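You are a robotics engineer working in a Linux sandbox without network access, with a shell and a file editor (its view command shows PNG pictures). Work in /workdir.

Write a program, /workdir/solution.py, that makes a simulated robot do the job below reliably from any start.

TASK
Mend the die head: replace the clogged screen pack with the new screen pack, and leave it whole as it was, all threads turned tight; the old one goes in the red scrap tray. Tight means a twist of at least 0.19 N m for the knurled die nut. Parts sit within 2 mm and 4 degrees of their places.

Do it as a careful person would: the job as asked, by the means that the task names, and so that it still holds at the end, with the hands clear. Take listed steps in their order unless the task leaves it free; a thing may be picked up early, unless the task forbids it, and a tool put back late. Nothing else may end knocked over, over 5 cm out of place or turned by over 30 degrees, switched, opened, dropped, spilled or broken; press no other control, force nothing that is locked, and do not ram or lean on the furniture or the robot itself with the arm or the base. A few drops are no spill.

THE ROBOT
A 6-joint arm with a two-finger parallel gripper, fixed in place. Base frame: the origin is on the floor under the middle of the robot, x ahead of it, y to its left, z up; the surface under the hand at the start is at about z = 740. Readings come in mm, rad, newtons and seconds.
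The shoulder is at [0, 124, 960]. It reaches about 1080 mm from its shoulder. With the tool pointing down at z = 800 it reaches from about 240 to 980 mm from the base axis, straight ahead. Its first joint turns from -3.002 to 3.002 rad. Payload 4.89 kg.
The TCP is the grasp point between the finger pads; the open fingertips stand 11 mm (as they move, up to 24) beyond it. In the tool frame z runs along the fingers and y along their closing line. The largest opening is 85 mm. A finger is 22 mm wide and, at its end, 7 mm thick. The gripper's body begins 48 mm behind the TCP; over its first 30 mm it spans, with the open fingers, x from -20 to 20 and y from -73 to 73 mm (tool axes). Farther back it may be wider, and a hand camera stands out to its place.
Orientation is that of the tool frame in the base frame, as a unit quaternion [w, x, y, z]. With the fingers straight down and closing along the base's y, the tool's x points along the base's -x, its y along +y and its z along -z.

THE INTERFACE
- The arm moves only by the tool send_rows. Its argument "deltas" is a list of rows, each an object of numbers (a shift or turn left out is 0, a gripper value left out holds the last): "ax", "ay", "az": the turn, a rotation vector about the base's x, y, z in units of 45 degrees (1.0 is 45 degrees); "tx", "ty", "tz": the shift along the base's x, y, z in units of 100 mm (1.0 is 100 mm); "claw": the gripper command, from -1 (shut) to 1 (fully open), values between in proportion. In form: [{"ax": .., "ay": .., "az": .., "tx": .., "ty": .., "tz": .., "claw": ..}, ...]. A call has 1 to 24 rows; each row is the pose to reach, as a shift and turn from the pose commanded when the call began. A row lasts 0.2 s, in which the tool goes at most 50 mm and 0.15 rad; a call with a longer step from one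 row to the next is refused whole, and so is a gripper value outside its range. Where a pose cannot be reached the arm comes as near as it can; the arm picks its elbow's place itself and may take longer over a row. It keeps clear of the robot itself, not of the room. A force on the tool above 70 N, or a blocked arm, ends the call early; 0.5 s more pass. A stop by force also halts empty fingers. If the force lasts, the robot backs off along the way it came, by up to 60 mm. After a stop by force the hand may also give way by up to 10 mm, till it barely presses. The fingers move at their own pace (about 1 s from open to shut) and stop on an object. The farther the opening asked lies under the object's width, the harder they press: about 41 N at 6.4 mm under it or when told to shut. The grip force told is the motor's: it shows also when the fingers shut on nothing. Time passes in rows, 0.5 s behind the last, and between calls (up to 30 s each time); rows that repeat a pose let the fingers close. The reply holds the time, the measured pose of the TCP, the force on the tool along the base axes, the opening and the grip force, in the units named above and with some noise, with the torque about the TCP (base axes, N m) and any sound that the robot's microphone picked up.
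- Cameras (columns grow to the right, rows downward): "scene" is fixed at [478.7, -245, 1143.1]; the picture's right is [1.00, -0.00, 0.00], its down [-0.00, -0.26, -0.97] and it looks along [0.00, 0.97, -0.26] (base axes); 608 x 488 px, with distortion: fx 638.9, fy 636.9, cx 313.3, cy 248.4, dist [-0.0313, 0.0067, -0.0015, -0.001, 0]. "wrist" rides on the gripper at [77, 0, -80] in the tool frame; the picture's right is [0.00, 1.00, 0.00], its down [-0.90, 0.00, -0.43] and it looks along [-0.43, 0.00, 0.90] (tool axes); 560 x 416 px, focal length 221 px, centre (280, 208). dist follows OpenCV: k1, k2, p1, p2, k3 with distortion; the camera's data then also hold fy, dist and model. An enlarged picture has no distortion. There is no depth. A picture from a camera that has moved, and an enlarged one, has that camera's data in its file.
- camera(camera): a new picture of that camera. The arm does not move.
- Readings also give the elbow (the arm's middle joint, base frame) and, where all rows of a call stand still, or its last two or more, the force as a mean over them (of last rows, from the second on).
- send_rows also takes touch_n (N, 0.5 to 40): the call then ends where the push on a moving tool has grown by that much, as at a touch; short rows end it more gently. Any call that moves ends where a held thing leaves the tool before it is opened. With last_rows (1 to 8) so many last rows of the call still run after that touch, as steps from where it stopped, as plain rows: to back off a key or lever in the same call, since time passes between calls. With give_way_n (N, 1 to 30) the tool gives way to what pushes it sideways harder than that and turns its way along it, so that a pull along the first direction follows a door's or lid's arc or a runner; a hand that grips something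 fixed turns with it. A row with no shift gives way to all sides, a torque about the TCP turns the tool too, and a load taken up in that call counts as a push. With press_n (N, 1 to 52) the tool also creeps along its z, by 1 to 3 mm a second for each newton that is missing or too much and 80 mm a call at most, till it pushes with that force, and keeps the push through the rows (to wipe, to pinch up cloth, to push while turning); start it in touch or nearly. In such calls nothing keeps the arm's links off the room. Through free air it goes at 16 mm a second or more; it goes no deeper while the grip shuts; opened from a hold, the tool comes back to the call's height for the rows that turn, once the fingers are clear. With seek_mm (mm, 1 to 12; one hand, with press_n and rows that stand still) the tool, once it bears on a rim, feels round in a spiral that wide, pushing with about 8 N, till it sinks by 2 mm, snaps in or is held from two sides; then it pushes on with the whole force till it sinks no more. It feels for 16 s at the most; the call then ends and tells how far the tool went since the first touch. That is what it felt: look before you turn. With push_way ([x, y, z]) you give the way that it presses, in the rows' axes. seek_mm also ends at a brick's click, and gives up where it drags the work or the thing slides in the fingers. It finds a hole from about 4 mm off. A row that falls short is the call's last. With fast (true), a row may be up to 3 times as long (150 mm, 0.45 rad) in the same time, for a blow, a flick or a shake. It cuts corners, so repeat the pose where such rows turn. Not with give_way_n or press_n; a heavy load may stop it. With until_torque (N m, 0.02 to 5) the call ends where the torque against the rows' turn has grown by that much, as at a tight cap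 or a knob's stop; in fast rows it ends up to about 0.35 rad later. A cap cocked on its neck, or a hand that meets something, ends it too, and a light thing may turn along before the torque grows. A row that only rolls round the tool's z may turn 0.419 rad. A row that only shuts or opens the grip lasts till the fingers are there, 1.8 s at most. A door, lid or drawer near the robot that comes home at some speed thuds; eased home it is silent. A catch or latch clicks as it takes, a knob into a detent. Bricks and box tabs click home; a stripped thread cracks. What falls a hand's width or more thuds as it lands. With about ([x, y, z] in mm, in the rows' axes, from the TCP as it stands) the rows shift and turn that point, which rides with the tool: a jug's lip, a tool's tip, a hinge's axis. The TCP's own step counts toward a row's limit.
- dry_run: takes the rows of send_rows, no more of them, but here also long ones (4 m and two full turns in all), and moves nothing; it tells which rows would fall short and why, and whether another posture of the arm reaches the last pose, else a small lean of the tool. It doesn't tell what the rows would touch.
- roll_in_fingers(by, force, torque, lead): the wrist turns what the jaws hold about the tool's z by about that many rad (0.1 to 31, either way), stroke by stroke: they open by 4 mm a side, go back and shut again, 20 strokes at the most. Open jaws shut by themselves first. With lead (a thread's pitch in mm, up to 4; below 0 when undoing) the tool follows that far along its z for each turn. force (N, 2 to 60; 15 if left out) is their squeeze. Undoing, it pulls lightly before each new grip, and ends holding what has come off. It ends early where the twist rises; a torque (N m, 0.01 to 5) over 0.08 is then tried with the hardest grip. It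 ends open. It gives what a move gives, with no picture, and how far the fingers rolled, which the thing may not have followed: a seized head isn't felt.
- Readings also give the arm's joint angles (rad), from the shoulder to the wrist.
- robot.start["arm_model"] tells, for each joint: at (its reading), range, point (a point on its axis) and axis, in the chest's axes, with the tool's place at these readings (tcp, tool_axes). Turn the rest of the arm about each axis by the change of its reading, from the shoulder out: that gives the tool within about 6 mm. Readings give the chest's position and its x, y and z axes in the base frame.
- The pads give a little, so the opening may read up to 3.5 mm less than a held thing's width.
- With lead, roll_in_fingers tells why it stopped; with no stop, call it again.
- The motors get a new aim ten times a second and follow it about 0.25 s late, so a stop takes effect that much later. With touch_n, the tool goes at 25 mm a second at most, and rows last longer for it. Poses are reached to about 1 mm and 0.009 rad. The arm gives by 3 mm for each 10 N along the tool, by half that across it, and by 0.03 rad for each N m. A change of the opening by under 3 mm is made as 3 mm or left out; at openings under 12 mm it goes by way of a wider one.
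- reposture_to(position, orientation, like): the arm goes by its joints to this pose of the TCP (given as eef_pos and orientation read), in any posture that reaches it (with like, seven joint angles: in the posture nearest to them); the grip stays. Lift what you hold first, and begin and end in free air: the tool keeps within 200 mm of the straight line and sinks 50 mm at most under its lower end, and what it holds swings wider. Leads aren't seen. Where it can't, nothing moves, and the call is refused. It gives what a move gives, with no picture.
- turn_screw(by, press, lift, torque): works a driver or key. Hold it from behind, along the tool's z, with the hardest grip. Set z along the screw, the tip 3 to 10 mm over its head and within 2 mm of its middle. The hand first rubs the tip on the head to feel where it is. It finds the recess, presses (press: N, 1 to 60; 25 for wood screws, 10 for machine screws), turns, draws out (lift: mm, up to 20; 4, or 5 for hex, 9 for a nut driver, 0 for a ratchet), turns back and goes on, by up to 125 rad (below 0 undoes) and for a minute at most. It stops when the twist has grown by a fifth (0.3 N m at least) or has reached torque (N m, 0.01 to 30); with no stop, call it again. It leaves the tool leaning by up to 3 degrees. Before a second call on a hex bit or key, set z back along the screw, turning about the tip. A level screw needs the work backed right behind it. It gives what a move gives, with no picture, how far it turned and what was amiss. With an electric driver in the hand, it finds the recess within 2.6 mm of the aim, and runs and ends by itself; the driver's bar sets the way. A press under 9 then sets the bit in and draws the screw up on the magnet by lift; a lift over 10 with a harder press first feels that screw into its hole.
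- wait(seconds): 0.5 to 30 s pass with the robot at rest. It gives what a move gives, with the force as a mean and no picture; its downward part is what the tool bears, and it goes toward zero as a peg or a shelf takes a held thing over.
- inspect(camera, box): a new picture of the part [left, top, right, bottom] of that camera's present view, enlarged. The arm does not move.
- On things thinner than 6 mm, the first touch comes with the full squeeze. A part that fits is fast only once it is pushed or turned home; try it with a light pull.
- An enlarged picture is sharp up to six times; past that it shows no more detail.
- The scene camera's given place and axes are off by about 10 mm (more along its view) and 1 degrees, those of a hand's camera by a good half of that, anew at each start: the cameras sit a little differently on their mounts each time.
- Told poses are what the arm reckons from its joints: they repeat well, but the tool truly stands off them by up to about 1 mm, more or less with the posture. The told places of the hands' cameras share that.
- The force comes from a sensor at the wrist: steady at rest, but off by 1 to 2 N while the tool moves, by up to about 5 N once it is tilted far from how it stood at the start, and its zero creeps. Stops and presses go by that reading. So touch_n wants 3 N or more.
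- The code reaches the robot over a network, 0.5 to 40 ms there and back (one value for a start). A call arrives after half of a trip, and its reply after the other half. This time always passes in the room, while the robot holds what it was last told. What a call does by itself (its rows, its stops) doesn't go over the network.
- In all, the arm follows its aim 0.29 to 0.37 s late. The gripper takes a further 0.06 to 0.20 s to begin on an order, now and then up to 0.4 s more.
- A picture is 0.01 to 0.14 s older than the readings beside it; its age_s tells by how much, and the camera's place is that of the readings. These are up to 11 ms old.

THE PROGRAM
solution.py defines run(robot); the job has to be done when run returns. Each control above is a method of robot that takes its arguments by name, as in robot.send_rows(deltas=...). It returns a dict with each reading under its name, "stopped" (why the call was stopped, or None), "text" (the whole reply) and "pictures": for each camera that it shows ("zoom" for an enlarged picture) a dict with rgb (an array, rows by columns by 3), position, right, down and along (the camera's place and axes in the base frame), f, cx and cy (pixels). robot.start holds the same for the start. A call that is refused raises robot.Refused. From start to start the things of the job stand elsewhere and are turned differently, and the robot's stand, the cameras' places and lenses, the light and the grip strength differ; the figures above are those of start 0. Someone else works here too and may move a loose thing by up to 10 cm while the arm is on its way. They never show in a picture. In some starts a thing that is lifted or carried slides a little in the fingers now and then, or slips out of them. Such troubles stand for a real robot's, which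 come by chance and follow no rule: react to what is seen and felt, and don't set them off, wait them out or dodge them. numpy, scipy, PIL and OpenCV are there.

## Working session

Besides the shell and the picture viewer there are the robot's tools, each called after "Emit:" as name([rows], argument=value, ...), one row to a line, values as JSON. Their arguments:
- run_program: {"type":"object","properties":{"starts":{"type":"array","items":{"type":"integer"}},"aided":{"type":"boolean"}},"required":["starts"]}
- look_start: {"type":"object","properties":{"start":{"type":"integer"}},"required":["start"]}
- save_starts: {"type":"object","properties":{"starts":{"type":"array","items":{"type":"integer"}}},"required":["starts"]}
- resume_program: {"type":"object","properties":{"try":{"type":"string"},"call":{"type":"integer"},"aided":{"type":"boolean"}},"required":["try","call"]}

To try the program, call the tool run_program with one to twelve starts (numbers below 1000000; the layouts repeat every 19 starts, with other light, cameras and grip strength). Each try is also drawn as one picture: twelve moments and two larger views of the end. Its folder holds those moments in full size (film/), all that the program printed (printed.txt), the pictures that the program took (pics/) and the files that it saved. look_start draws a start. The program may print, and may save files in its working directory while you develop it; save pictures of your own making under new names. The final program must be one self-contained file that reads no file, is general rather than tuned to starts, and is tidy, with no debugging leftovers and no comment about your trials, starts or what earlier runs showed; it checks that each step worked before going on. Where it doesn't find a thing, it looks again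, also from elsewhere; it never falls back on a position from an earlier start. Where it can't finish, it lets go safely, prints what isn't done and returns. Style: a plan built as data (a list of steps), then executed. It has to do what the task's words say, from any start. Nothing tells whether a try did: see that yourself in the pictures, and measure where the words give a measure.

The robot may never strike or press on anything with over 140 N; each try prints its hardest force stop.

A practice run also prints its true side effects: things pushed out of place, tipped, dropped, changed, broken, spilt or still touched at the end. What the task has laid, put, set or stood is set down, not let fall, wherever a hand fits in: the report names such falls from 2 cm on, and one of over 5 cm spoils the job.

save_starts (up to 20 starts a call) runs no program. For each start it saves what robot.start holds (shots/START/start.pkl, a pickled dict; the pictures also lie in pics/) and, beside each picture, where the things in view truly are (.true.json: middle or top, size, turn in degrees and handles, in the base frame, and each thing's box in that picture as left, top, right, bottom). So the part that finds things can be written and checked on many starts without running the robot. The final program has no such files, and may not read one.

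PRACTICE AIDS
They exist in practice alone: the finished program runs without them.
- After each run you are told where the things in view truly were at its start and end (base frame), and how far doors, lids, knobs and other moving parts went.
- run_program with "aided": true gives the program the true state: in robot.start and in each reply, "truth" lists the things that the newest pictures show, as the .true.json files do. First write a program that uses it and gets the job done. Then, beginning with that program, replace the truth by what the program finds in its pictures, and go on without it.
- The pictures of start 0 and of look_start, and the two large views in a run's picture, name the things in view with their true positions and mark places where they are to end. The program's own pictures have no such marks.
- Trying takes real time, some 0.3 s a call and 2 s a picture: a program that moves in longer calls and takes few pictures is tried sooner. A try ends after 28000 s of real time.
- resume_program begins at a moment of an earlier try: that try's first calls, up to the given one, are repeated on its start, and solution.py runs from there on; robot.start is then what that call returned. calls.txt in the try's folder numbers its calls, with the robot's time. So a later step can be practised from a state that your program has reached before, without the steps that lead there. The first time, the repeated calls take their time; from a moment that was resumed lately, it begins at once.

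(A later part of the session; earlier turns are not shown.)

View /workdir/m.png

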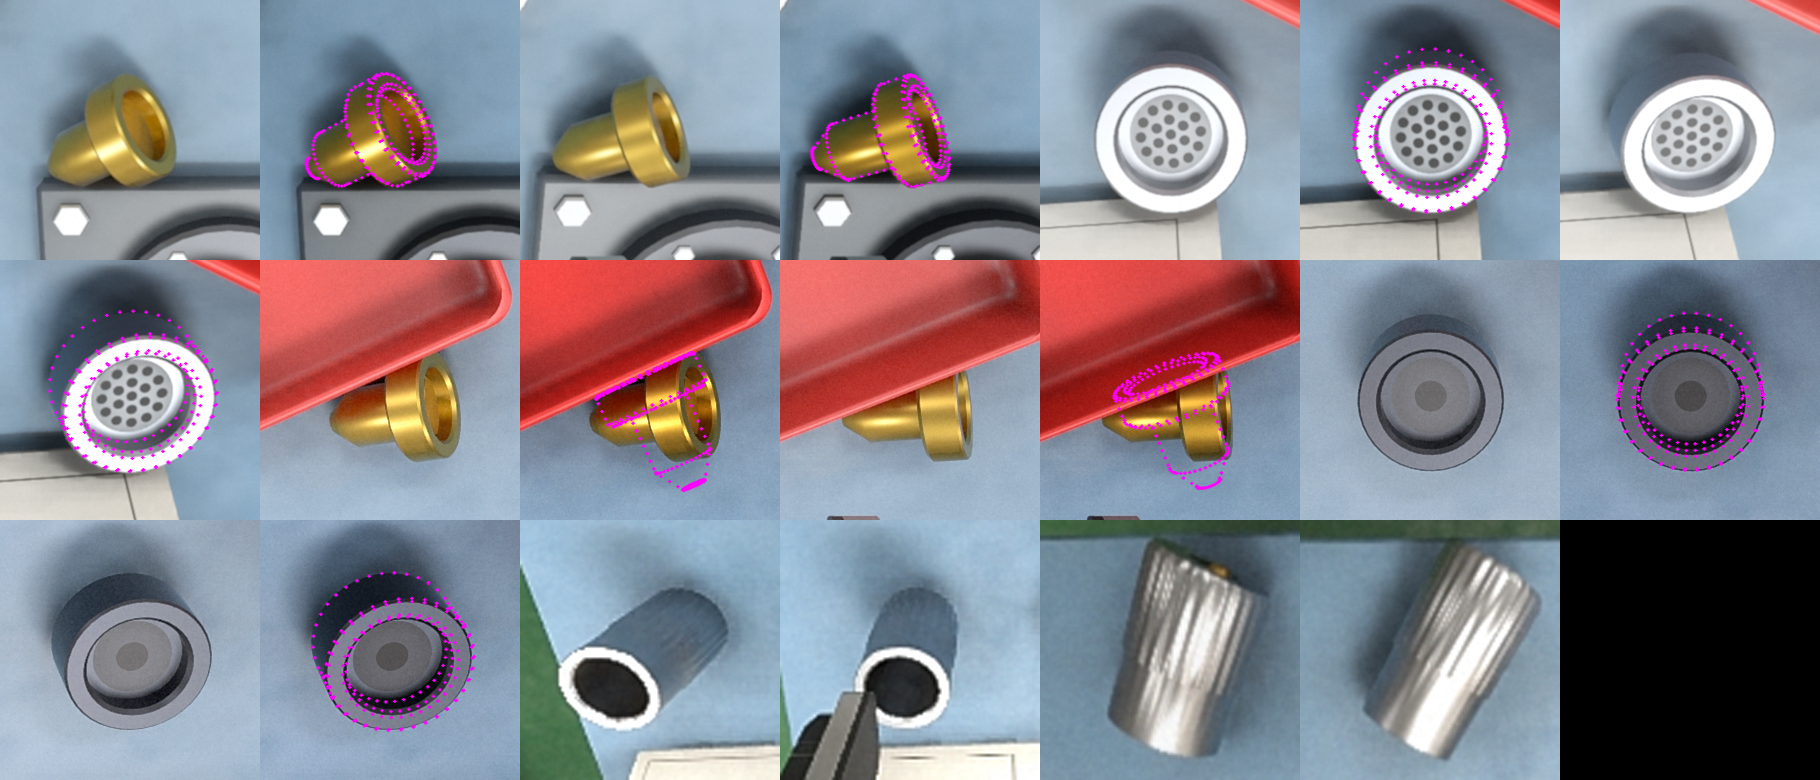

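```bash
cd /workdir; ls; cat build.sh; wc -l src/*; cat src/a_camera.py src/b_head.py
```

```text
build.sh
cal.pkl
dat.py
dev.py
exp.py
exp2.py
exp3.py
geo.py
lib0.py
lp.py
m.png
m2.png
m3.png
mont.py
pics
runs
shots
solution.py
src
start0
t1.py
t2.py
t3.py
t4.py
t5.py
#!/bin/sh
# build.sh [extra files]
cat src/[a-g]_*.py "$@" > solution.py && python3 -c "import solution"
  134 src/a_camera.py
  133 src/b_head.py
  178 src/c_parts.py
  126 src/d_bench.py
  195 src/e_arm.py
  388 src/f_job.py
   63 src/g_plan.py
 1217 total
"""Replace the screen pack of the die head. Lengths in mm, forces in N, base frame."""
from collections import Counter
from dataclasses import dataclass
from itertools import product
from typing import Callable

import cv2
import numpy as np
from scipy import ndimage
from scipy.optimize import least_squares
from scipy.spatial.transform import Rotation

TABLE_Z = 740.0
UP = np.array([0.0, 0.0, 1.0])


class Mishap(Exception):
    """Something did not go as the step meant it to."""


def unit(v):
    return v / np.linalg.norm(v, axis=-1, keepdims=True)


def heading(angle):
    return np.array([np.cos(angle), np.sin(angle), 0.0])


def level_axes(angle):
    """Columns: the heading, its left and up."""
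    return np.column_stack([heading(angle), heading(angle + np.pi / 2), UP])


def at_height(point, z):
    return np.array([point[0], point[1], z], float)


def gap(a, b):
    """Horizontal distance between two points."""
    return float(np.hypot(a[0] - b[0], a[1] - b[1]))


# ------------------------------------------------------------------- pictures

class View:
    """A picture with its camera; `mount` corrects the told place (shift, turn)."""

    def __init__(self, picture, mount=np.zeros(6)):
        axes = np.array([picture["right"], picture["down"], picture["along"]]).T
        self.picture = picture
        self.rgb = picture.get("rgb")
        self.axes = (Rotation.from_matrix(axes) * Rotation.from_rotvec(mount[3:])).as_matrix()
        self.origin = picture["position"] + axes @ mount[:3]
        self.f = picture["f"]
        self.centre = np.array([picture["cx"], picture["cy"]])

    def project(self, points):
        local = (points - self.origin) @ self.axes
        return self.centre + self.f * local[..., :2] / np.maximum(local[..., 2:], 1.0)

    def on_plane(self, pixel, z):
        ray = self.axes @ np.append((pixel - self.centre) / self.f, 1.0)
        return self.origin + ray * (z - self.origin[2]) / ray[2]

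    def sample(self, points, image=None):
        """Values of the picture at a 2-D array of world points; 0 outside it."""
        pixels = self.project(points).astype(np.float32)
        image = self.rgb if image is None else image
        return cv2.remap(image.astype(np.float32), pixels, None, cv2.INTER_LINEAR)


class Grid:
    """A level square raster round a point."""

    def __init__(self, centre, half, cell):
        self.cell = cell
        ticks = np.arange(-half, half + cell / 2, cell)
        x, y = np.meshgrid(centre[0] + ticks, centre[1] + ticks, indexing="ij")
        self.points = np.dstack([x, y, np.full_like(x, centre[2])])

    def index(self, points):
        steps = (points[..., :2] - self.points[0, 0, :2]) / self.cell
        steps = np.clip(np.rint(steps).astype(int), 0, len(self.points) - 1)
        return steps[..., 0], steps[..., 1]

    def distance_from(self, point):
        return np.linalg.norm(self.points[..., :2] - point[:2], axis=-1)

    def room(self, mask):
        """Distance from each cell to the nearest one outside the mask."""
        return ndimage.distance_transform_edt(np.pad(mask, 1))[1:-1, 1:-1] * self.cell

    def ring_mean(self, image, inner, outer):
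        n = int(np.ceil(outer / self.cell))
        radius = np.hypot(*np.mgrid[-n:n + 1, -n:n + 1]) * self.cell
        ring = ((radius >= inner) & (radius <= outer)).astype(np.float32)
        return cv2.filter2D(image.astype(np.float32), -1, ring / ring.sum())

    def blob_centre(self, image, seed, level):
        """Middle and area of the patch above `level` that holds the seed cell."""
        labels, _ = ndimage.label(image > level)
        patch = labels == labels[seed]
        return self.points[patch].mean(0), patch.sum() * self.cell ** 2


def peak(image):
    return np.unravel_index(np.argmax(image), image.shape)


def hull(mask):
    """The convex hull of a mask, as a mask."""
    corners = cv2.convexHull(cv2.findNonZero(mask.astype(np.uint8)))
    return cv2.fillConvexPoly(np.zeros(mask.shape, np.uint8), corners, 1) > 0


def tint(rgb, table_colour):
    """Brightness, blueness and greenness, compared with the table top."""
    r, g, b = np.moveaxis(np.log((rgb + 8.0) / (table_colour + 8.0)), -1, 0)
    return np.stack([(r + g + b) / 3, b - r, g - (r + b) / 2], -1)


def is_table(rgb, table_colour):
    return np.all(np.abs(tint(rgb, table_colour)) < [0.7, 0.12, 0.08], -1)


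def is_red(rgb):
    r, g, b = np.moveaxis(rgb.astype(np.float32), -1, 0)
    return (r > 50) & (r > 1.45 * g) & (r > 1.4 * b) & (g < b + 0.17 * r)


def is_brass(rgb):
    r, g, b = np.moveaxis(rgb.astype(np.float32), -1, 0)
    return (r > 35) & (b < 0.62 * r) & (g > 0.6 * r) & (g > b + 0.2 * r) & (g < 1.15 * r)


# ------------------------------------------------------ the tray and the head

BOLTS = np.array([[37, 49], [37, -49], [-37, -49], [-37, 49]], float)
BOLT_Z = TABLE_Z + 12.5
DIE_TIP_Z = TABLE_Z + 126.0


@dataclass
class Tray:
    centre: np.ndarray
    angle: float

    HALF = 55.0
    FLOOR_Z = TABLE_Z + 4
    RIM_Z = TABLE_Z + 30

    def reach(self, points):
        """Half the side of the square round its middle on which each point lies."""
        return np.abs((points - self.centre) @ level_axes(self.angle)[:, :2]).max(-1)


def find_tray(view, near, span):
    """The red square of the tray's size that stands on the table; or None."""
    labels, count = ndimage.label(ndimage.binary_opening(is_red(view.rgb), iterations=2))
    red = np.zeros(labels.shape, bool)
    for label in range(1, count + 1):
        red |= hull(labels == label)
    grid = Grid(at_height(near, TABLE_Z), span, 2)
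    footprint = np.minimum(view.sample(grid.points, red), view.sample(grid.points + UP * (Tray.RIM_Z - TABLE_Z), red))
    labels, count = ndimage.label(footprint > 0.5)
    best, least = None, 0.3
    for label in range(1, count + 1):
        cells = grid.points[labels == label][:, :2].astype(np.float32)
        middle, sides, degrees = cv2.minAreaRect(cells)
        misfit = np.abs(np.array(sides) / (2 * Tray.HALF) - 1).max()
        if misfit < least:
            best, least = Tray(at_height(middle, Tray.FLOOR_Z), np.radians(degrees)), misfit
    return best


def colour_round(view, tray):
    """The colour of the table top round the tray."""
    grid = Grid(at_height(tray.centre, TABLE_Z), 110, 2)
    return np.median(view.sample(grid.points)[np.abs(grid.distance_from(tray.centre) - 97) < 12], 0)


def bolt_places(centre, angle):
    return at_height(centre, BOLT_Z) + BOLTS @ level_axes(angle)[:, :2].T


def bolt_contrast(view, grid):
    """How much each cell looks like a bright bolt head on a dark plate."""
    grey = view.sample(grid.points).min(-1)
    spot, ring = grid.ring_mean(grey, 0, 3.5), grid.ring_mean(grey, 6, 8.5)
    seen = grid.ring_mean(grey > 0, 0, 7) > 0.98
    return grey, (spot - ring) / (spot + ring + 20) * seen


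def match_bolts(contrast, grid, angles):
    """Score and angle of the best bolt pattern centred on every cell."""
    contrast = np.clip(contrast, 0, 0.3)
    scores = []
    for angle in angles:
        shifts = bolt_places(np.zeros(3), angle)[:, :2] / grid.cell
        scores.append(sum(ndimage.shift(contrast, -np.rint(s), order=0) for s in shifts))
    return np.max(scores, 0), np.asarray(angles)[np.argmax(scores, 0)]


def find_head(view, near, table_colour):
    """Rough axis and angle of the head, by its bolts and the table round it; or None."""
    grid = Grid(at_height(near, BOLT_Z), 380, 1.5)
    _, contrast = bolt_contrast(view, grid)
    table = is_table(view.sample(grid.points), table_colour)
    outward = np.arctan2(near[1], near[0])
    score, angles = match_bolts(ndimage.maximum_filter(contrast, 3), grid, outward + np.radians(np.arange(-90, 90, 3)))
    score *= (grid.ring_mean(table, 76, 100) > 0.4) & (grid.ring_mean(table, 0, 45) < 0.25)
    best = peak(score)
    return (grid.points[best], angles[best]) if score[best] > 0.6 else None


def head_marks(view, centre, angle, slack):
    """Pixels of the plate's bolts (keys 0 to 3) and of the die's bore (key 4)."""
    grid = Grid(at_height(centre, BOLT_Z), 90, 0.5)
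    _, contrast = bolt_contrast(view, grid)
    score, angles = match_bolts(contrast, grid, angle + np.radians(np.arange(-6, 7, 1.5)))
    best = peak(score * (grid.distance_from(centre) < 25))
    marks = {}
    for key, place in enumerate(bolt_places(grid.points[best], angles[best])):
        patch = Grid(place, 16, 0.2)
        grey, contrast = bolt_contrast(view, patch)
        seed = peak(contrast * (patch.distance_from(place) < slack))
        if contrast[seed] > 0.08:
            level = (grey[seed] + np.percentile(grey[grey > 0], 35)) / 2
            middle, area = patch.blob_centre(grey, seed, level)
            if 35 < area < 80:
                marks[key] = view.project(middle)
    patch = Grid(at_height(grid.points[best], DIE_TIP_Z), 14, 0.1)
    rgb = view.sample(patch.points)
    red = ndimage.gaussian_filter(rgb[..., 0], 2)
    ring = patch.ring_mean(red, 1.9, 2.9)
    depth = (1 - patch.ring_mean(red, 0, 0.8) / (ring + 5)) * (patch.ring_mean(is_brass(rgb), 1.9, 6) > 0.5)
    seed = peak(depth)
    if depth[seed] > 0.3:
        middle, area = patch.blob_centre(-red, seed, -(red[seed] + ring[seed]) / 2)
        if area < 9:
            marks[4] = view.project(middle)
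    return marks


def calibrate(pictures, centre, angle):
    """Fit the hand camera's mount and the head's place to several pictures.

    Returns the mount, the head's axis, its angle and whether the fit is sound.
    """
    def misfit(x, marks):
        places = np.vstack([bolt_places(x[6:8], x[8]), at_height(x[6:8], DIE_TIP_Z)])
        errors = [x[:3] / 20, x[3:6] / 0.03]
        for picture, found in zip(pictures, marks):
            pixels = View(picture, x[:6]).project(places)
            errors += [pixels[key] - pixel for key, pixel in found.items()]
        return np.concatenate(errors)

    x = np.r_[np.zeros(6), centre[:2], angle]
    for slack, loss in ((7.0, "soft_l1"), (4.0, "soft_l1"), (2.5, "cauchy")):
        marks = [head_marks(View(p, x[:6]), x[6:8], x[8], slack) for p in pictures]
        fit = least_squares(misfit, x, loss=loss, args=(marks,),
                            x_scale=[1, 1, 1, 0.01, 0.01, 0.01, 1, 1, 0.01])
        x = fit.x
    agreeing = np.sum(np.hypot(*fit.fun[6:].reshape(-1, 2).T) < 1.5)
    sound = agreeing >= 14 and sum(4 in found for found in marks) >= 2
    return x[:6], at_height(x[6:8], TABLE_Z), x[8], sound
```

```bash
cd /workdir; cat src/c_parts.py src/d_bench.py
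```

```text
# ------------------------------------------------------------------ the parts

class Part:
    """A turned part, given by the (radius, height) corners of its half section."""

    BEARINGS = np.linspace(0, 2 * np.pi, 36, endpoint=False) + np.pi / 36
    SLANTS = np.radians(np.arange(0, 181, 3))

    def __init__(self, name, section, body, seat, rests, colour, colour_range):
        self.name = name
        self.section = np.array(section, float)
        self.radius, self.height = self.section.max(0)
        self.open_width, self.grip_width = 2 * self.radius + 14, 2 * self.radius - 8
        self.body = body                    # height of the cylinder that the fingers take
        self.seat_z = TABLE_Z + seat        # its foot and its top, when it sits on the head
        self.top_z = self.seat_z + self.height
        self.rests = np.radians(rests)      # tilts in which it lies still
        self.colour, self.colour_range = np.array(colour), np.array(colour_range)
        self.points, self.tangents = self._outline()
        self.visible = self._visibility()
        self.points[:, 2] -= body / 2

    def _outline(self):
        """Points and tangents of its rims and flanks, with the eye towards +x."""
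        points, tangents = [], []
        for r, z in self.section[self.section[:, 0] > 0]:
            for bearing in self.BEARINGS:
                points.append(at_height(r * heading(bearing), z))
                tangents.append(heading(bearing + np.pi / 2) * r * 2 * np.pi / len(self.BEARINGS))
        for (r, z), (dr, dz) in zip(self.section, np.diff(self.section, axis=0)):
            for rise in np.arange(1.5, dz, 2.5) if dz > 3 else ():
                for side in (-1, 1):
                    points.append([0, side * (r + dr * rise / dz), z + rise])
                    tangents.append(2.5 * np.array([0, side * dr / dz, 1]))
        return np.array(points), np.array(tangents)

    def _visibility(self):
        """Which outline points show, for each angle between axis and line of sight."""
        solid = np.zeros((int(self.height * 10) + 20, int(self.radius * 20) + 40), np.uint8)
        middle = solid.shape[1] // 2
        for side in (-1, 1):
            cv2.fillPoly(solid, [np.rint(self.section * [10 * side, 10] + [middle, 10]).astype(np.int32)], 1)
        solid = cv2.erode(solid, np.ones((5, 5), np.uint8))[:, middle:]
        sight = np.c_[np.sin(self.SLANTS), 0 * self.SLANTS, np.cos(self.SLANTS)]
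        steps = np.r_[0.7, np.arange(1.5, self.height + self.radius, 1.5)]
        rays = self.points[None, :, None] + sight[:, None, None] * steps[:, None]
        row = np.clip(rays[..., 2] * 10 + 10, 0, solid.shape[0] - 1).astype(int)
        column = np.clip(np.hypot(rays[..., 0], rays[..., 1]) * 10, 0, solid.shape[1] - 1).astype(int)
        return ~solid[row, column].any(-1)

    def edges(self, centres, axes, eye):
        """Outline points, their tangents and visibility for many poses at once."""
        sight = unit(eye - centres)
        cosine = np.sum(sight * axes, -1, keepdims=True)
        front = unit(sight - cosine * axes + 1e-9)
        frames = np.stack([front, np.cross(axes, front), axes], 1)
        slant = np.rint(np.arccos(np.clip(cosine[:, 0], -1, 1)) / self.SLANTS[1]).astype(int)
        return centres[:, None] + self.points @ frames, self.tangents @ frames, self.visible[slant]

    def insides(self, centres, axes):
        """Points well within it, for many poses at once."""
        offsets = 0.3 * self.radius * np.array([[1, 1, 0], [1, -1, 0], [-1, 1, 0], [-1, -1, 0]])
        return np.concatenate([(centres + axes * (share * self.height - self.body / 2))[:, None] + offsets
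                               for share in (0.3, 0.65)], 1)

    def depth(self, tilt):
        """How far its lowest point lies under its centre, tilted by this angle."""
        r, z = self.section.T
        return np.max(np.sin(tilt) * r - np.cos(tilt) * (z - self.body / 2))

    def resting_axes(self):
        """Its axis in each rest, in sixteen headings where it lies on its side."""
        return [np.sin(tilt) * heading(angle) + np.cos(tilt) * UP for tilt in self.rests
                for angle in np.linspace(0, 2 * np.pi, 16 if np.sin(tilt) > 0.1 else 1, endpoint=False)]


SOCKET = [(0, 5.5), (11.5, 5.5), (11.5, 1), (12.5, 0), (15.5, 0), (16, 0.5)]


def disc(name, body, seat, colour):
    """A 32 mm disc with a socket underneath and a spigot on top."""
    section = SOCKET + [(16, body - 1.3), (14.8, body), (10.6, body), (10.6, body + 3.4), (9, body + 5), (0, body + 5)]
    return Part(name, section, body, seat, (0, 90, 180), colour, (0.3, 0.2, 0.12))


OLD_PACK = disc("clogged screen pack", 12, 48, (-0.6, -0.9, -0.04))
NEW_PACK = disc("new screen pack", 12, 48, (0.28, -0.3, -0.02))
BREAKER = disc("breaker plate", 14, 60, (-0.2, -0.26, -0.03))
CONE = disc("flow cone", 16, 74, (-0.78, -0.2, -0.04))
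DIE = Part("brass die", SOCKET + [(16, 8.8), (14.8, 10), (9, 10), (9, 28), (3.6, 36), (0, 36)],
           10, 90, (0, 111), (-0.65, -1.25, 0.27), (0.5, 0.45, 0.15))
NUT = Part("die nut", [(9.8, 66), (17, 66), (17, 1.5), (18.5, 0), (22.5, 0), (22.5, 30), (23.2, 32), (23.2, 72),
                       (21.5, 74), (9.8, 74)], 74, 42, (0, 90, 180), (-0.5, -0.15, -0.02), (0.7, 0.25, 0.12))


@dataclass
class Pose:
    """The middle of a part's body and its axis; `score` tells how well pictures bear it out."""
    centre: np.ndarray
    axis: np.ndarray
    score: float = 0.0

    @property
    def tilt(self):
        return float(np.arccos(np.clip(self.axis[2], -1, 1)))


def standing(part, place, floor_z):
    return Pose(at_height(place, floor_z + part.body / 2), UP)


class Evidence:
    """Edges and colours of a view at one blur, to score poses against."""

    def __init__(self, view, near, blur, table_colour):
        self.view = view
        self.scale = view.f / ((near - view.origin) @ view.axes[:, 2])
        sigma = max(0.7, blur * self.scale)
        image = cv2.GaussianBlur(np.log(view.rgb.astype(np.float32) + 25), (0, 0), sigma)
        gx, gy = (cv2.Sobel(image, -1, *order) * sigma / 8 for order in ((1, 0), (0, 1)))
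        self.tensor = np.dstack([(gx * gx).sum(-1), (gx * gy).sum(-1), (gy * gy).sum(-1)])
        self.tint = cv2.GaussianBlur(tint(view.rgb, table_colour).astype(np.float32), (0, 0), 2.5 * self.scale)

    def outline(self, part, centres, axes):
        """Length of outline that the picture bears out, in girths of the part."""
        points, tangents, visible = part.edges(centres, axes, self.view.origin)
        pixels = self.view.project(points)
        du, dv = np.moveaxis(self.view.project(points + 0.01 * tangents) - pixels, -1, 0) * 100
        xx, xy, yy = np.moveaxis(cv2.remap(self.tensor, pixels.astype(np.float32), None, cv2.INTER_LINEAR), -1, 0)
        square = du * du + dv * dv + 1e-9
        along = np.sqrt(np.maximum(xx * du * du + 2 * xy * du * dv + yy * dv * dv, 0) / square)
        across = np.sqrt(np.maximum(xx + yy - along ** 2, 0))
        response = (across - along) / (np.maximum(across, along) + 0.04)
        return np.sum(response * np.sqrt(square) * visible, -1) / (self.scale * 2 * np.pi * part.radius)

    def likeness(self, part, centres, axes):
        """From 1 where the colour is the part's to 0 where it is not."""
        colours = self.view.sample(part.insides(centres, axes), self.tint).mean(1)
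        misfit = np.sum(((colours - part.colour) / part.colour_range) ** 2, -1)
        return 1 / (1 + misfit ** 2)

    def score(self, part, centres, axes):
        scores = self.likeness(part, centres, axes)
        likely = scores > 0.15
        if likely.any():
            scores[likely] *= self.outline(part, centres[likely], axes[likely])
        return scores * likely


def best_rests(part, evidence, floors):
    """For each way to rest, the best pose over these points of support; best first."""
    poses = []
    for axis in part.resting_axes():
        centres = floors + UP * part.depth(np.arccos(axis[2]))
        scores = np.mean([e.score(part, centres, np.tile(axis, (len(centres), 1))) for e in evidence], 0)
        poses.append(Pose(centres[np.argmax(scores)], axis, scores.max()))
    return sorted(poses, key=lambda pose: -pose.score)


def fit_pose(part, views, table_colour, guess, shift, turn=0.0, blurs=(1.2, 0.7, 0.4, 0.25)):
    """The best pose within about `shift` (x, y, z) and `turn` of a guess, coarse to fine."""
    random = np.random.default_rng(0)
    spread = np.r_[shift, turn, turn, turn]
    trials = np.vstack([0 * spread, random.uniform(-1, 1, (600 if turn else 200, 6)) * spread])
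    keep, width = 12 if turn else 4, spread / 4
    for blur in blurs:
        evidence = [Evidence(view, guess.centre, blur, table_colour) for view in views]
        for _ in range(3):
            centres, axes = guess.centre + trials[:, :3], Rotation.from_rotvec(trials[:, 3:]).apply(guess.axis)
            best = np.argsort(-np.mean([e.outline(part, centres, axes) for e in evidence], 0))[:keep]
            children = np.repeat(trials[best], 20, 0)
            trials = np.vstack([trials[best], children + random.normal(size=children.shape) * width])
            width = width * 0.75
    first = best[:1]
    score = np.mean([e.score(part, centres[first], axes[first]) for e in evidence])
    return Pose(centres[first[0]], axes[first[0]], score)


# ------------------------------------------------------------------ the bench

class Bench:
    """What is known of the table: the head, the tray, the parts and the free room."""

    PLATE_HALF = np.array([47.0, 59.0])
    PLATE_Z, FLANGE_Z, SPIGOT_Z = TABLE_Z + 8, TABLE_Z + 18, TABLE_Z + 53
    FLANGE_RADIUS, NECK_RADIUS = 35.0, 24.0
    LEAFLET_LEAN = 0.3

    def __init__(self, head, angle, tray, colour, view):
        self.head, self.angle, self.tray, self.colour = head, angle, tray, colour
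        self.axes = level_axes(angle)                   # away from the robot, to the left, up
        self.stack = [OLD_PACK, BREAKER, CONE, DIE, NUT]
        self.loose = {NEW_PACK: None}                   # a part's pose, or None while it is astray
        self.grid = Grid(head, 390, 3)
        self.update(view)
        labels, _ = ndimage.label(self.free)
        bare = labels == np.argmax(np.bincount(labels[self.free]))
        depth, side, _ = np.moveaxis(self.local(self.grid.points), -1, 0)
        self.back = np.median([depth[bare & (np.abs(side - offset) < 3)].max(initial=self.PLATE_HALF[0])
                               for offset in (-105, -90, -75, 75, 90, 105)])        # the leaflet's foot
        self.top = hull(bare) & (depth < self.back + 15)

    def update(self, view):
        self.free = is_table(view.sample(self.grid.points), self.colour)
        self.tray = find_tray(view, self.head, 390) or self.tray

    def local(self, points):
        return (points - self.head) @ self.axes

    def off_plate(self, points):
        return (np.abs(self.local(points)[..., :2]) - self.PLATE_HALF).max(-1)

    def off_axis(self, points):
        return np.linalg.norm(self.local(points)[..., :2], axis=-1)

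    def floors(self, points):
        """The points, each lowered or raised to the surface that is there."""
        z = np.select([self.off_axis(points) < self.FLANGE_RADIUS, self.off_plate(points) < 0,
                       self.tray.reach(points) < Tray.HALF], [self.FLANGE_Z, self.PLATE_Z, Tray.FLOOR_Z], TABLE_Z)
        return np.c_[points[:, :2], z]

    def rests_near(self, part, cells):
        """Points that could bear the part: those cells outside the neck, and the stack for the nut."""
        floors = self.floors(cells[self.off_axis(cells) > self.NECK_RADIUS])
        if part is NUT and np.any(self.off_axis(cells) < self.NECK_RADIUS):
            floors = np.vstack([floors, [at_height(self.head, z) for z in np.arange(NUT.seat_z, DIE_TIP_Z, 3)]])
        return floors

    def stack_top(self):
        return max([self.SPIGOT_Z] + [part.top_z for part in self.stack])

    def others(self, part):
        """Centre, radius and top of the other loose parts."""
        return [(pose.centre, other.radius if pose.tilt < 0.2 else np.hypot(other.radius, other.height - other.body / 2),
                 pose.centre[2] + other.depth(np.pi - pose.tilt))
                for other, pose in self.loose.items() if other is not part and pose]

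    def skyline(self):
        """Height of the tallest thing on the table."""
        return max([self.stack_top()] + [top for _, _, top in self.others(None)])

    def clearance(self, points, part):
        """Least sideways gap between the points and anything but this part."""
        depth, _, height = self.local(points).T
        things = [(TABLE_Z, -50 + 0 * depth),
                  (self.PLATE_Z, self.off_plate(points)),
                  (self.FLANGE_Z, self.off_axis(points) - self.FLANGE_RADIUS),
                  (self.stack_top() + 4, self.off_axis(points) - self.NECK_RADIUS),
                  (Tray.RIM_Z + 2, np.abs(self.tray.reach(points) - Tray.HALF + 1.5) - 1.5),
                  (np.inf, self.back + self.LEAFLET_LEAN * height - depth)]
        things += [(top + 4, np.linalg.norm(points[:, :2] - centre[:2], axis=1) - radius)
                   for centre, radius, top in self.others(part)]
        return min(gaps[points[:, 2] < top].min(initial=50) for top, gaps in things)

    def spots(self, room):
        """Places on the table with about this much room, near the head and far from the edge first."""
        points, around = self.grid.points[::3, ::3], self.grid.room(self.free & self.top)[::3, ::3]
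        from_edge = self.grid.room(self.top)[::3, ::3]
        cost = self.off_axis(points) + 8 * np.maximum(room - around, 0) + 2 * np.maximum(75 - from_edge, 0)
        usable = around > 30
        return points[usable][np.argsort(cost[usable])]

    def in_tray(self, part):
        pose = self.loose.get(part)
        return pose is not None and self.tray.reach(pose.centre) < Tray.HALF - 5 and pose.centre[2] < Tray.RIM_Z

    def stands(self, part):
        """Whether a loose part stands upright on the table itself."""
        pose = self.loose[part]
        return pose is not None and pose.tilt < 0.01 and abs(pose.centre[2] - part.body / 2 - TABLE_Z) < 0.1

    def fallen(self):
        """The parts for the head that are loose and do not stand on the table."""
        return [part for part in self.loose if part is not OLD_PACK and not self.stands(part)]

    def confirm(self, part, view):
        """Whether the view shows the part where it was left."""
        pose = self.loose[part]
        return pose is not None and fit_pose(part, [view], self.colour, pose, (2, 2, 0), blurs=(1.0, 0.7)).score > 1.1

    def search(self, part, views, ruled_out):
        """The likeliest rough pose of a part that is astray."""
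        lifted = self.grid.points + UP * 14
        foreign = np.sum([~is_table(view.sample(lifted), self.colour) for view in views], 0) >= len(views) - 1
        wanted = foreign & self.top
        for centre in ruled_out + [centre for centre, _, _ in self.others(part)]:
            wanted &= self.grid.distance_from(centre) > 16
        evidence = [Evidence(view, self.head, 1.5, self.colour) for view in views]
        return best_rests(part, evidence, self.rests_near(part, self.grid.points[wanted]))[0]

    def examine(self, part, views, rough):
        """The exact pose of a part from close views, or None if they do not show it."""
        evidence = [Evidence(view, rough.centre, 1.2, self.colour) for view in views]
        guesses = best_rests(part, evidence, self.rests_near(part, Grid(rough.centre, 20, 2).points.reshape(-1, 3)))
        level = [guess for guess in guesses if np.sin(guess.tilt) < 0.1]
        lying = [guess for guess in guesses if np.sin(guess.tilt) > 0.1][:3]
        fits = [fit_pose(part, views, self.colour, guess, (2, 2, 0)) for guess in level]
        free = [fit_pose(part, views, self.colour, guess, (5, 5, 5), 0.45) for guess in level + lying]
        best, best_free = (max(poses, key=lambda pose: pose.score) for poses in (fits, free))
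        if best_free.score > 1.15 * best.score:
            best = best_free
        return best if best.score > 0.9 else None
```

```bash
cd /workdir; cat src/e_arm.py src/g_plan.py
```

```text
# -------------------------------------------------------------------- the arm

PAD_LENGTH, PAD_HALF_WIDTH = 35.0, 11.0
MAX_TILT = np.radians(45)


def attitude(yaw, tilt=0.0):
    """The hand pointing down with its camera opposite `yaw`, then tilted about its closing line."""
    return Rotation.from_euler("ZY", np.stack(np.broadcast_arrays(yaw, tilt + np.pi), -1))


def fingertip(width):
    """How far the fingertips stand beyond the TCP at this opening."""
    return np.interp(width, [18, 32, 47, 60, 85], [25, 24.3, 22.2, 19.7, 11.7])


def gripper_points(width):
    """Points on the fingers, the body and the camera, in tool axes."""
    tip, pad = fingertip(width), width / 2
    slices = [(tip, 11, pad + 7), (tip - 5, 11, pad + 14), (tip - 20, 11, pad + 14), (tip - 33, 14, pad + 17),
              (tip - 39, 16, pad + 33), (-45, 20, 63), (-70, 20, 72)]
    fingers = [(x, side * y, z) for z, deep, wide in slices for x in (-deep, 0, deep)
               for y in (pad, (pad + wide) / 2, wide) for side in (-1, 1)]
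    boxes = [(x, y, z) for x, z in ((62, -88), (87, -77), (100, -100), (-56, -80)) for y in (-17, 0, 17)]
    body = [at_height(42 * heading(bearing), z) for z in (-90, -125, -160) for bearing in np.arange(8) * np.pi / 4]
    return np.array(fingers + boxes + body)


@dataclass
class Hand:
    """A pose of the hand."""
    position: np.ndarray
    yaw: float
    tilt: float = 0.0

    def at(self, z):
        return Hand(at_height(self.position, z), self.yaw, self.tilt)

    def points(self, width):
        """Points on the gripper and on the undersides of the three wrist joints."""
        rotation = attitude(self.yaw, self.tilt)
        along = rotation.apply(UP)
        last = self.position - 242 * along
        left = unit(np.cross(UP, last))
        middle = last + 100 * unit(np.cross(left, along))
        bowl = 58 * unit(np.array([(x, y, z) for x in (-1, 0, 1) for y in (-1, 0, 1) for z in (-1, -0.1)]))
        joints = [joint + bowl for joint in (last, middle, middle - 127 * left)]
        return np.vstack([self.position + rotation.apply(gripper_points(width))] + joints)


@dataclass
class Hold:
    """A part in the fingers, with its centre and axis in tool axes."""
    part: Part
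    centre: np.ndarray
    axis: np.ndarray

    def tilt(self, hand_tilt):
        return np.arccos(np.clip(attitude(0, hand_tilt).apply(self.axis)[..., 2], -1, 1))

    def hang(self, hand_tilt):
        """How far the part or the fingertips reach below the TCP."""
        tips = fingertip(2 * self.part.radius) * np.cos(hand_tilt) + PAD_HALF_WIDTH * abs(np.sin(hand_tilt))
        return max(tips, self.part.depth(self.tilt(hand_tilt)) - attitude(0, hand_tilt).apply(self.centre)[2])

    def righting(self):
        """The hand's tilt that gives the part its most upright rest, and the angle then left to do."""
        tilts = np.linspace(-MAX_TILT, MAX_TILT, 91)
        left = np.min([rest + 3.5 * np.abs(self.tilt(tilts) - rest) for rest in self.part.rests], 0)
        return tilts[np.argmin(left)], left.min()

    def hand_for(self, floor, yaw, tilt):
        """The pose of the hand in which the part just touches a point of support."""
        position = floor - attitude(yaw, tilt).apply(self.centre)
        return Hand(at_height(position, floor[2] + self.hang(tilt)), yaw, tilt)


def grasp(part, pose, yaw, tilt=0.0, above_floor=2.0):
    """The hand's pose and its hold, with the pads as far over the part as palm and floor allow."""
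    rotation = attitude(yaw, tilt)
    along = rotation.apply(UP)
    past_centre = min(6, PAD_LENGTH - part.body / 2 * abs(along @ pose.axis))
    lowest_corner = past_centre * np.cos(tilt) + PAD_HALF_WIDTH * abs(np.sin(tilt))
    offset = along * (fingertip(2 * part.radius) - past_centre)
    offset -= UP * max(0, lowest_corner + above_floor - part.depth(pose.tilt))
    return Hand(pose.centre - offset, yaw, tilt), Hold(part, *rotation.inv().apply([offset, pose.axis]))


class Arm:
    """Moves, grips and pictures, in terms of the latest readings."""

    TURN_STEP = 0.13
    CALL_ROWS = 22

    def __init__(self, robot):
        self.robot = robot
        self.reading = robot.start
        self.front = 0.0                # yaws are kept within half a turn of this
        self.mount = np.zeros(6)
        picture = robot.start["pictures"]["wrist"]
        view = View(picture)
        self.lens = {key: picture[key] for key in ("f", "cx", "cy")}
        self.frame = np.array(picture["rgb"].shape[1::-1])
        self.camera_axes = self.rotation.inv().as_matrix() @ view.axes
        self.camera_offset = (view.origin - self.position) @ view.axes

    @property
    def position(self):
        return np.array(self.reading["eef_pos"], float)

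    @property
    def rotation(self):
        return Rotation.from_quat(np.roll(self.reading["orientation"], -1))

    @property
    def hand(self):
        _, closing, along = self.rotation.as_matrix().T
        yaw = np.arctan2(-closing[0], closing[1])
        tilt = np.arctan2(-along @ heading(yaw), -along[2])
        return Hand(self.position, self.front + (yaw - self.front + np.pi) % (2 * np.pi) - np.pi, tilt)

    @property
    def width(self):
        return self.reading["width"]

    def send(self, rows, **options):
        """Send rows; tell whether all of them ran."""
        self.reading = self.robot.send_rows(deltas=rows, **options)
        return not self.reading["stopped"]

    def rest(self, seconds=0.5):
        self.reading = self.robot.wait(seconds=seconds)

    def grip(self, width):
        self.send([{"claw": float(np.clip(width / 42.5 - 1, -1, 1))}] * 2)

    def rows_to(self, goal, step):
        start, end = (np.r_[hand.position, hand.yaw, hand.tilt] for hand in (self.hand, goal))
        count = max(np.linalg.norm(end[:3] - start[:3]) / step, np.linalg.norm(end[3:] - start[3:]) / self.TURN_STEP)
        poses = np.linspace(start, end, int(count) + 2)[1:]
        turns = (attitude(poses[:, 3], poses[:, 4]) * self.rotation.inv()).as_rotvec()
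        values = np.c_[(poses[:, :3] - start[:3]) / 100, turns / (np.pi / 4)]
        return [dict(zip(("tx", "ty", "tz", "ax", "ay", "az"), map(float, row))) for row in values]

    def probe(self, goal, step, **options):
        """Go straight towards a pose; tell whether the way was free."""
        for _ in range(12):
            rows = self.rows_to(goal, step)
            if len(rows) <= self.CALL_ROWS:
                return self.send(rows + rows[-1:], **options)
            if not self.send(rows[:self.CALL_ROWS], **options):
                return False
        raise Mishap("the arm does not get to its pose")

    def move(self, goal, step=35, within=6.0, **options):
        """Go straight to a pose, and correct until the hand is within so many mm of it."""
        for _ in range(4):
            if not self.probe(goal, step, **options):
                raise Mishap(f"a move was stopped: {self.reading['stopped']}")
            if np.linalg.norm(self.position - goal.position) < within:
                return
        if np.linalg.norm(self.position - goal.position) > max(within, 2.0):
            raise Mishap("the arm does not get to its pose")

    def reaches(self, goal):
        return "fall short" not in self.robot.dry_run(deltas=self.rows_to(goal, 500)[-24:])["text"]

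    def roll(self, angle, rise, step, **options):
        """Turn about the upright tool, anticlockwise from above; tell whether it went all the way."""
        shares = np.linspace(0, 1, int(abs(angle) / step) + 2)[1:]
        return self.send([{"az": float(s * angle / (np.pi / 4)), "tz": float(s * rise / 100)} for s in shares], **options)

    def twist(self):
        """The torque against a clockwise turn."""
        return self.reading["moment"][2]

    def placed(self, picture, axes):
        """The picture with its camera placed by the arm's own readings."""
        return {**picture, **dict(zip(("right", "down", "along"), axes.T)),
                "position": self.position + axes @ self.camera_offset}

    def look(self, at=None, half=None):
        """A view from the hand camera: all of it, or enlarged to `half` mm round a point."""
        if at is None:
            picture = self.robot.camera(camera="wrist")["pictures"]["wrist"]
        else:
            view = View(self.placed(self.lens, self.rotation.as_matrix() @ self.camera_axes), self.mount)
            size = half * view.f / ((at - view.origin) @ view.axes[:, 2]) * self.frame / self.frame[1]
            size = np.minimum(size, self.frame / 2)
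            middle = np.clip(view.project(at), size, self.frame - size)
            box = [int(edge) for edge in np.r_[middle - size, middle + size]]
            picture = self.robot.inspect(camera="wrist", box=box)["pictures"]["zoom"]
        return View(self.placed(picture, View(picture).axes), self.mount)


# ------------------------------------------------------------------- the plan

@dataclass(frozen=True)
class Step:
    text: str
    action: Callable[[Job], None]
    done: Callable[[Job], bool]


def take_off_step(part):
    return Step(f"take off the {part.name}", lambda job: job.take_off(part),
                lambda job: part not in job.bench.stack or OLD_PACK not in job.bench.stack)


def seat_step(part):
    return Step(f"seat the {part.name}", lambda job: job.seat(part), lambda job: part in job.seated)


PLAN = [
    Step("find the die head", Job.locate_head, lambda job: job.bench is not None),
    Step("have the loose parts found and standing", Job.stand_up, lambda job: not job.bench.fallen()),
    Step("unscrew the die nut", Job.unscrew, lambda job: job.unscrewed),
    *(take_off_step(part) for part in (NUT, DIE, CONE, BREAKER)),
    Step("put the clogged screen pack in the scrap tray", Job.scrap, lambda job: job.bench.in_tray(OLD_PACK)),
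    *(seat_step(part) for part in (NEW_PACK, BREAKER, CONE, DIE, NUT)),
    Step("tighten the die nut", Job.tighten, lambda job: job.tight),
    Step("look the work over with the hand clear", Job.finish, lambda job: job.checked),
]
TRIES_PER_STEP = 10


def open_steps(job):
    return [step for step in PLAN if job.bench is None or not step.done(job)]


def attempt(job, text, action):
    """Run an action; tell whether it went through."""
    try:
        action(job)
    except (Mishap, job.arm.robot.Refused) as trouble:
        print(f"{text}: {trouble}")
        return False
    return True


def run(robot):
    """Always work on the first step whose goal does not hold, so that undone work is done again."""
    job, tries = Job(robot), Counter()
    while steps := open_steps(job):
        step = steps[0]
        tries[step] += 1
        if tries[step] > TRIES_PER_STEP:
            break
        if not attempt(job, step.text, step.action):
            if not any(attempt(job, "regroup", Job.regroup) for _ in range(4)):
                break
    if steps := open_steps(job):
        attempt(job, "withdraw", Job.withdraw)
        print("NOT DONE:", "; ".join(step.text for step in steps))
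    else:
        print("done: the die head is whole, with the new screen pack in it")
```

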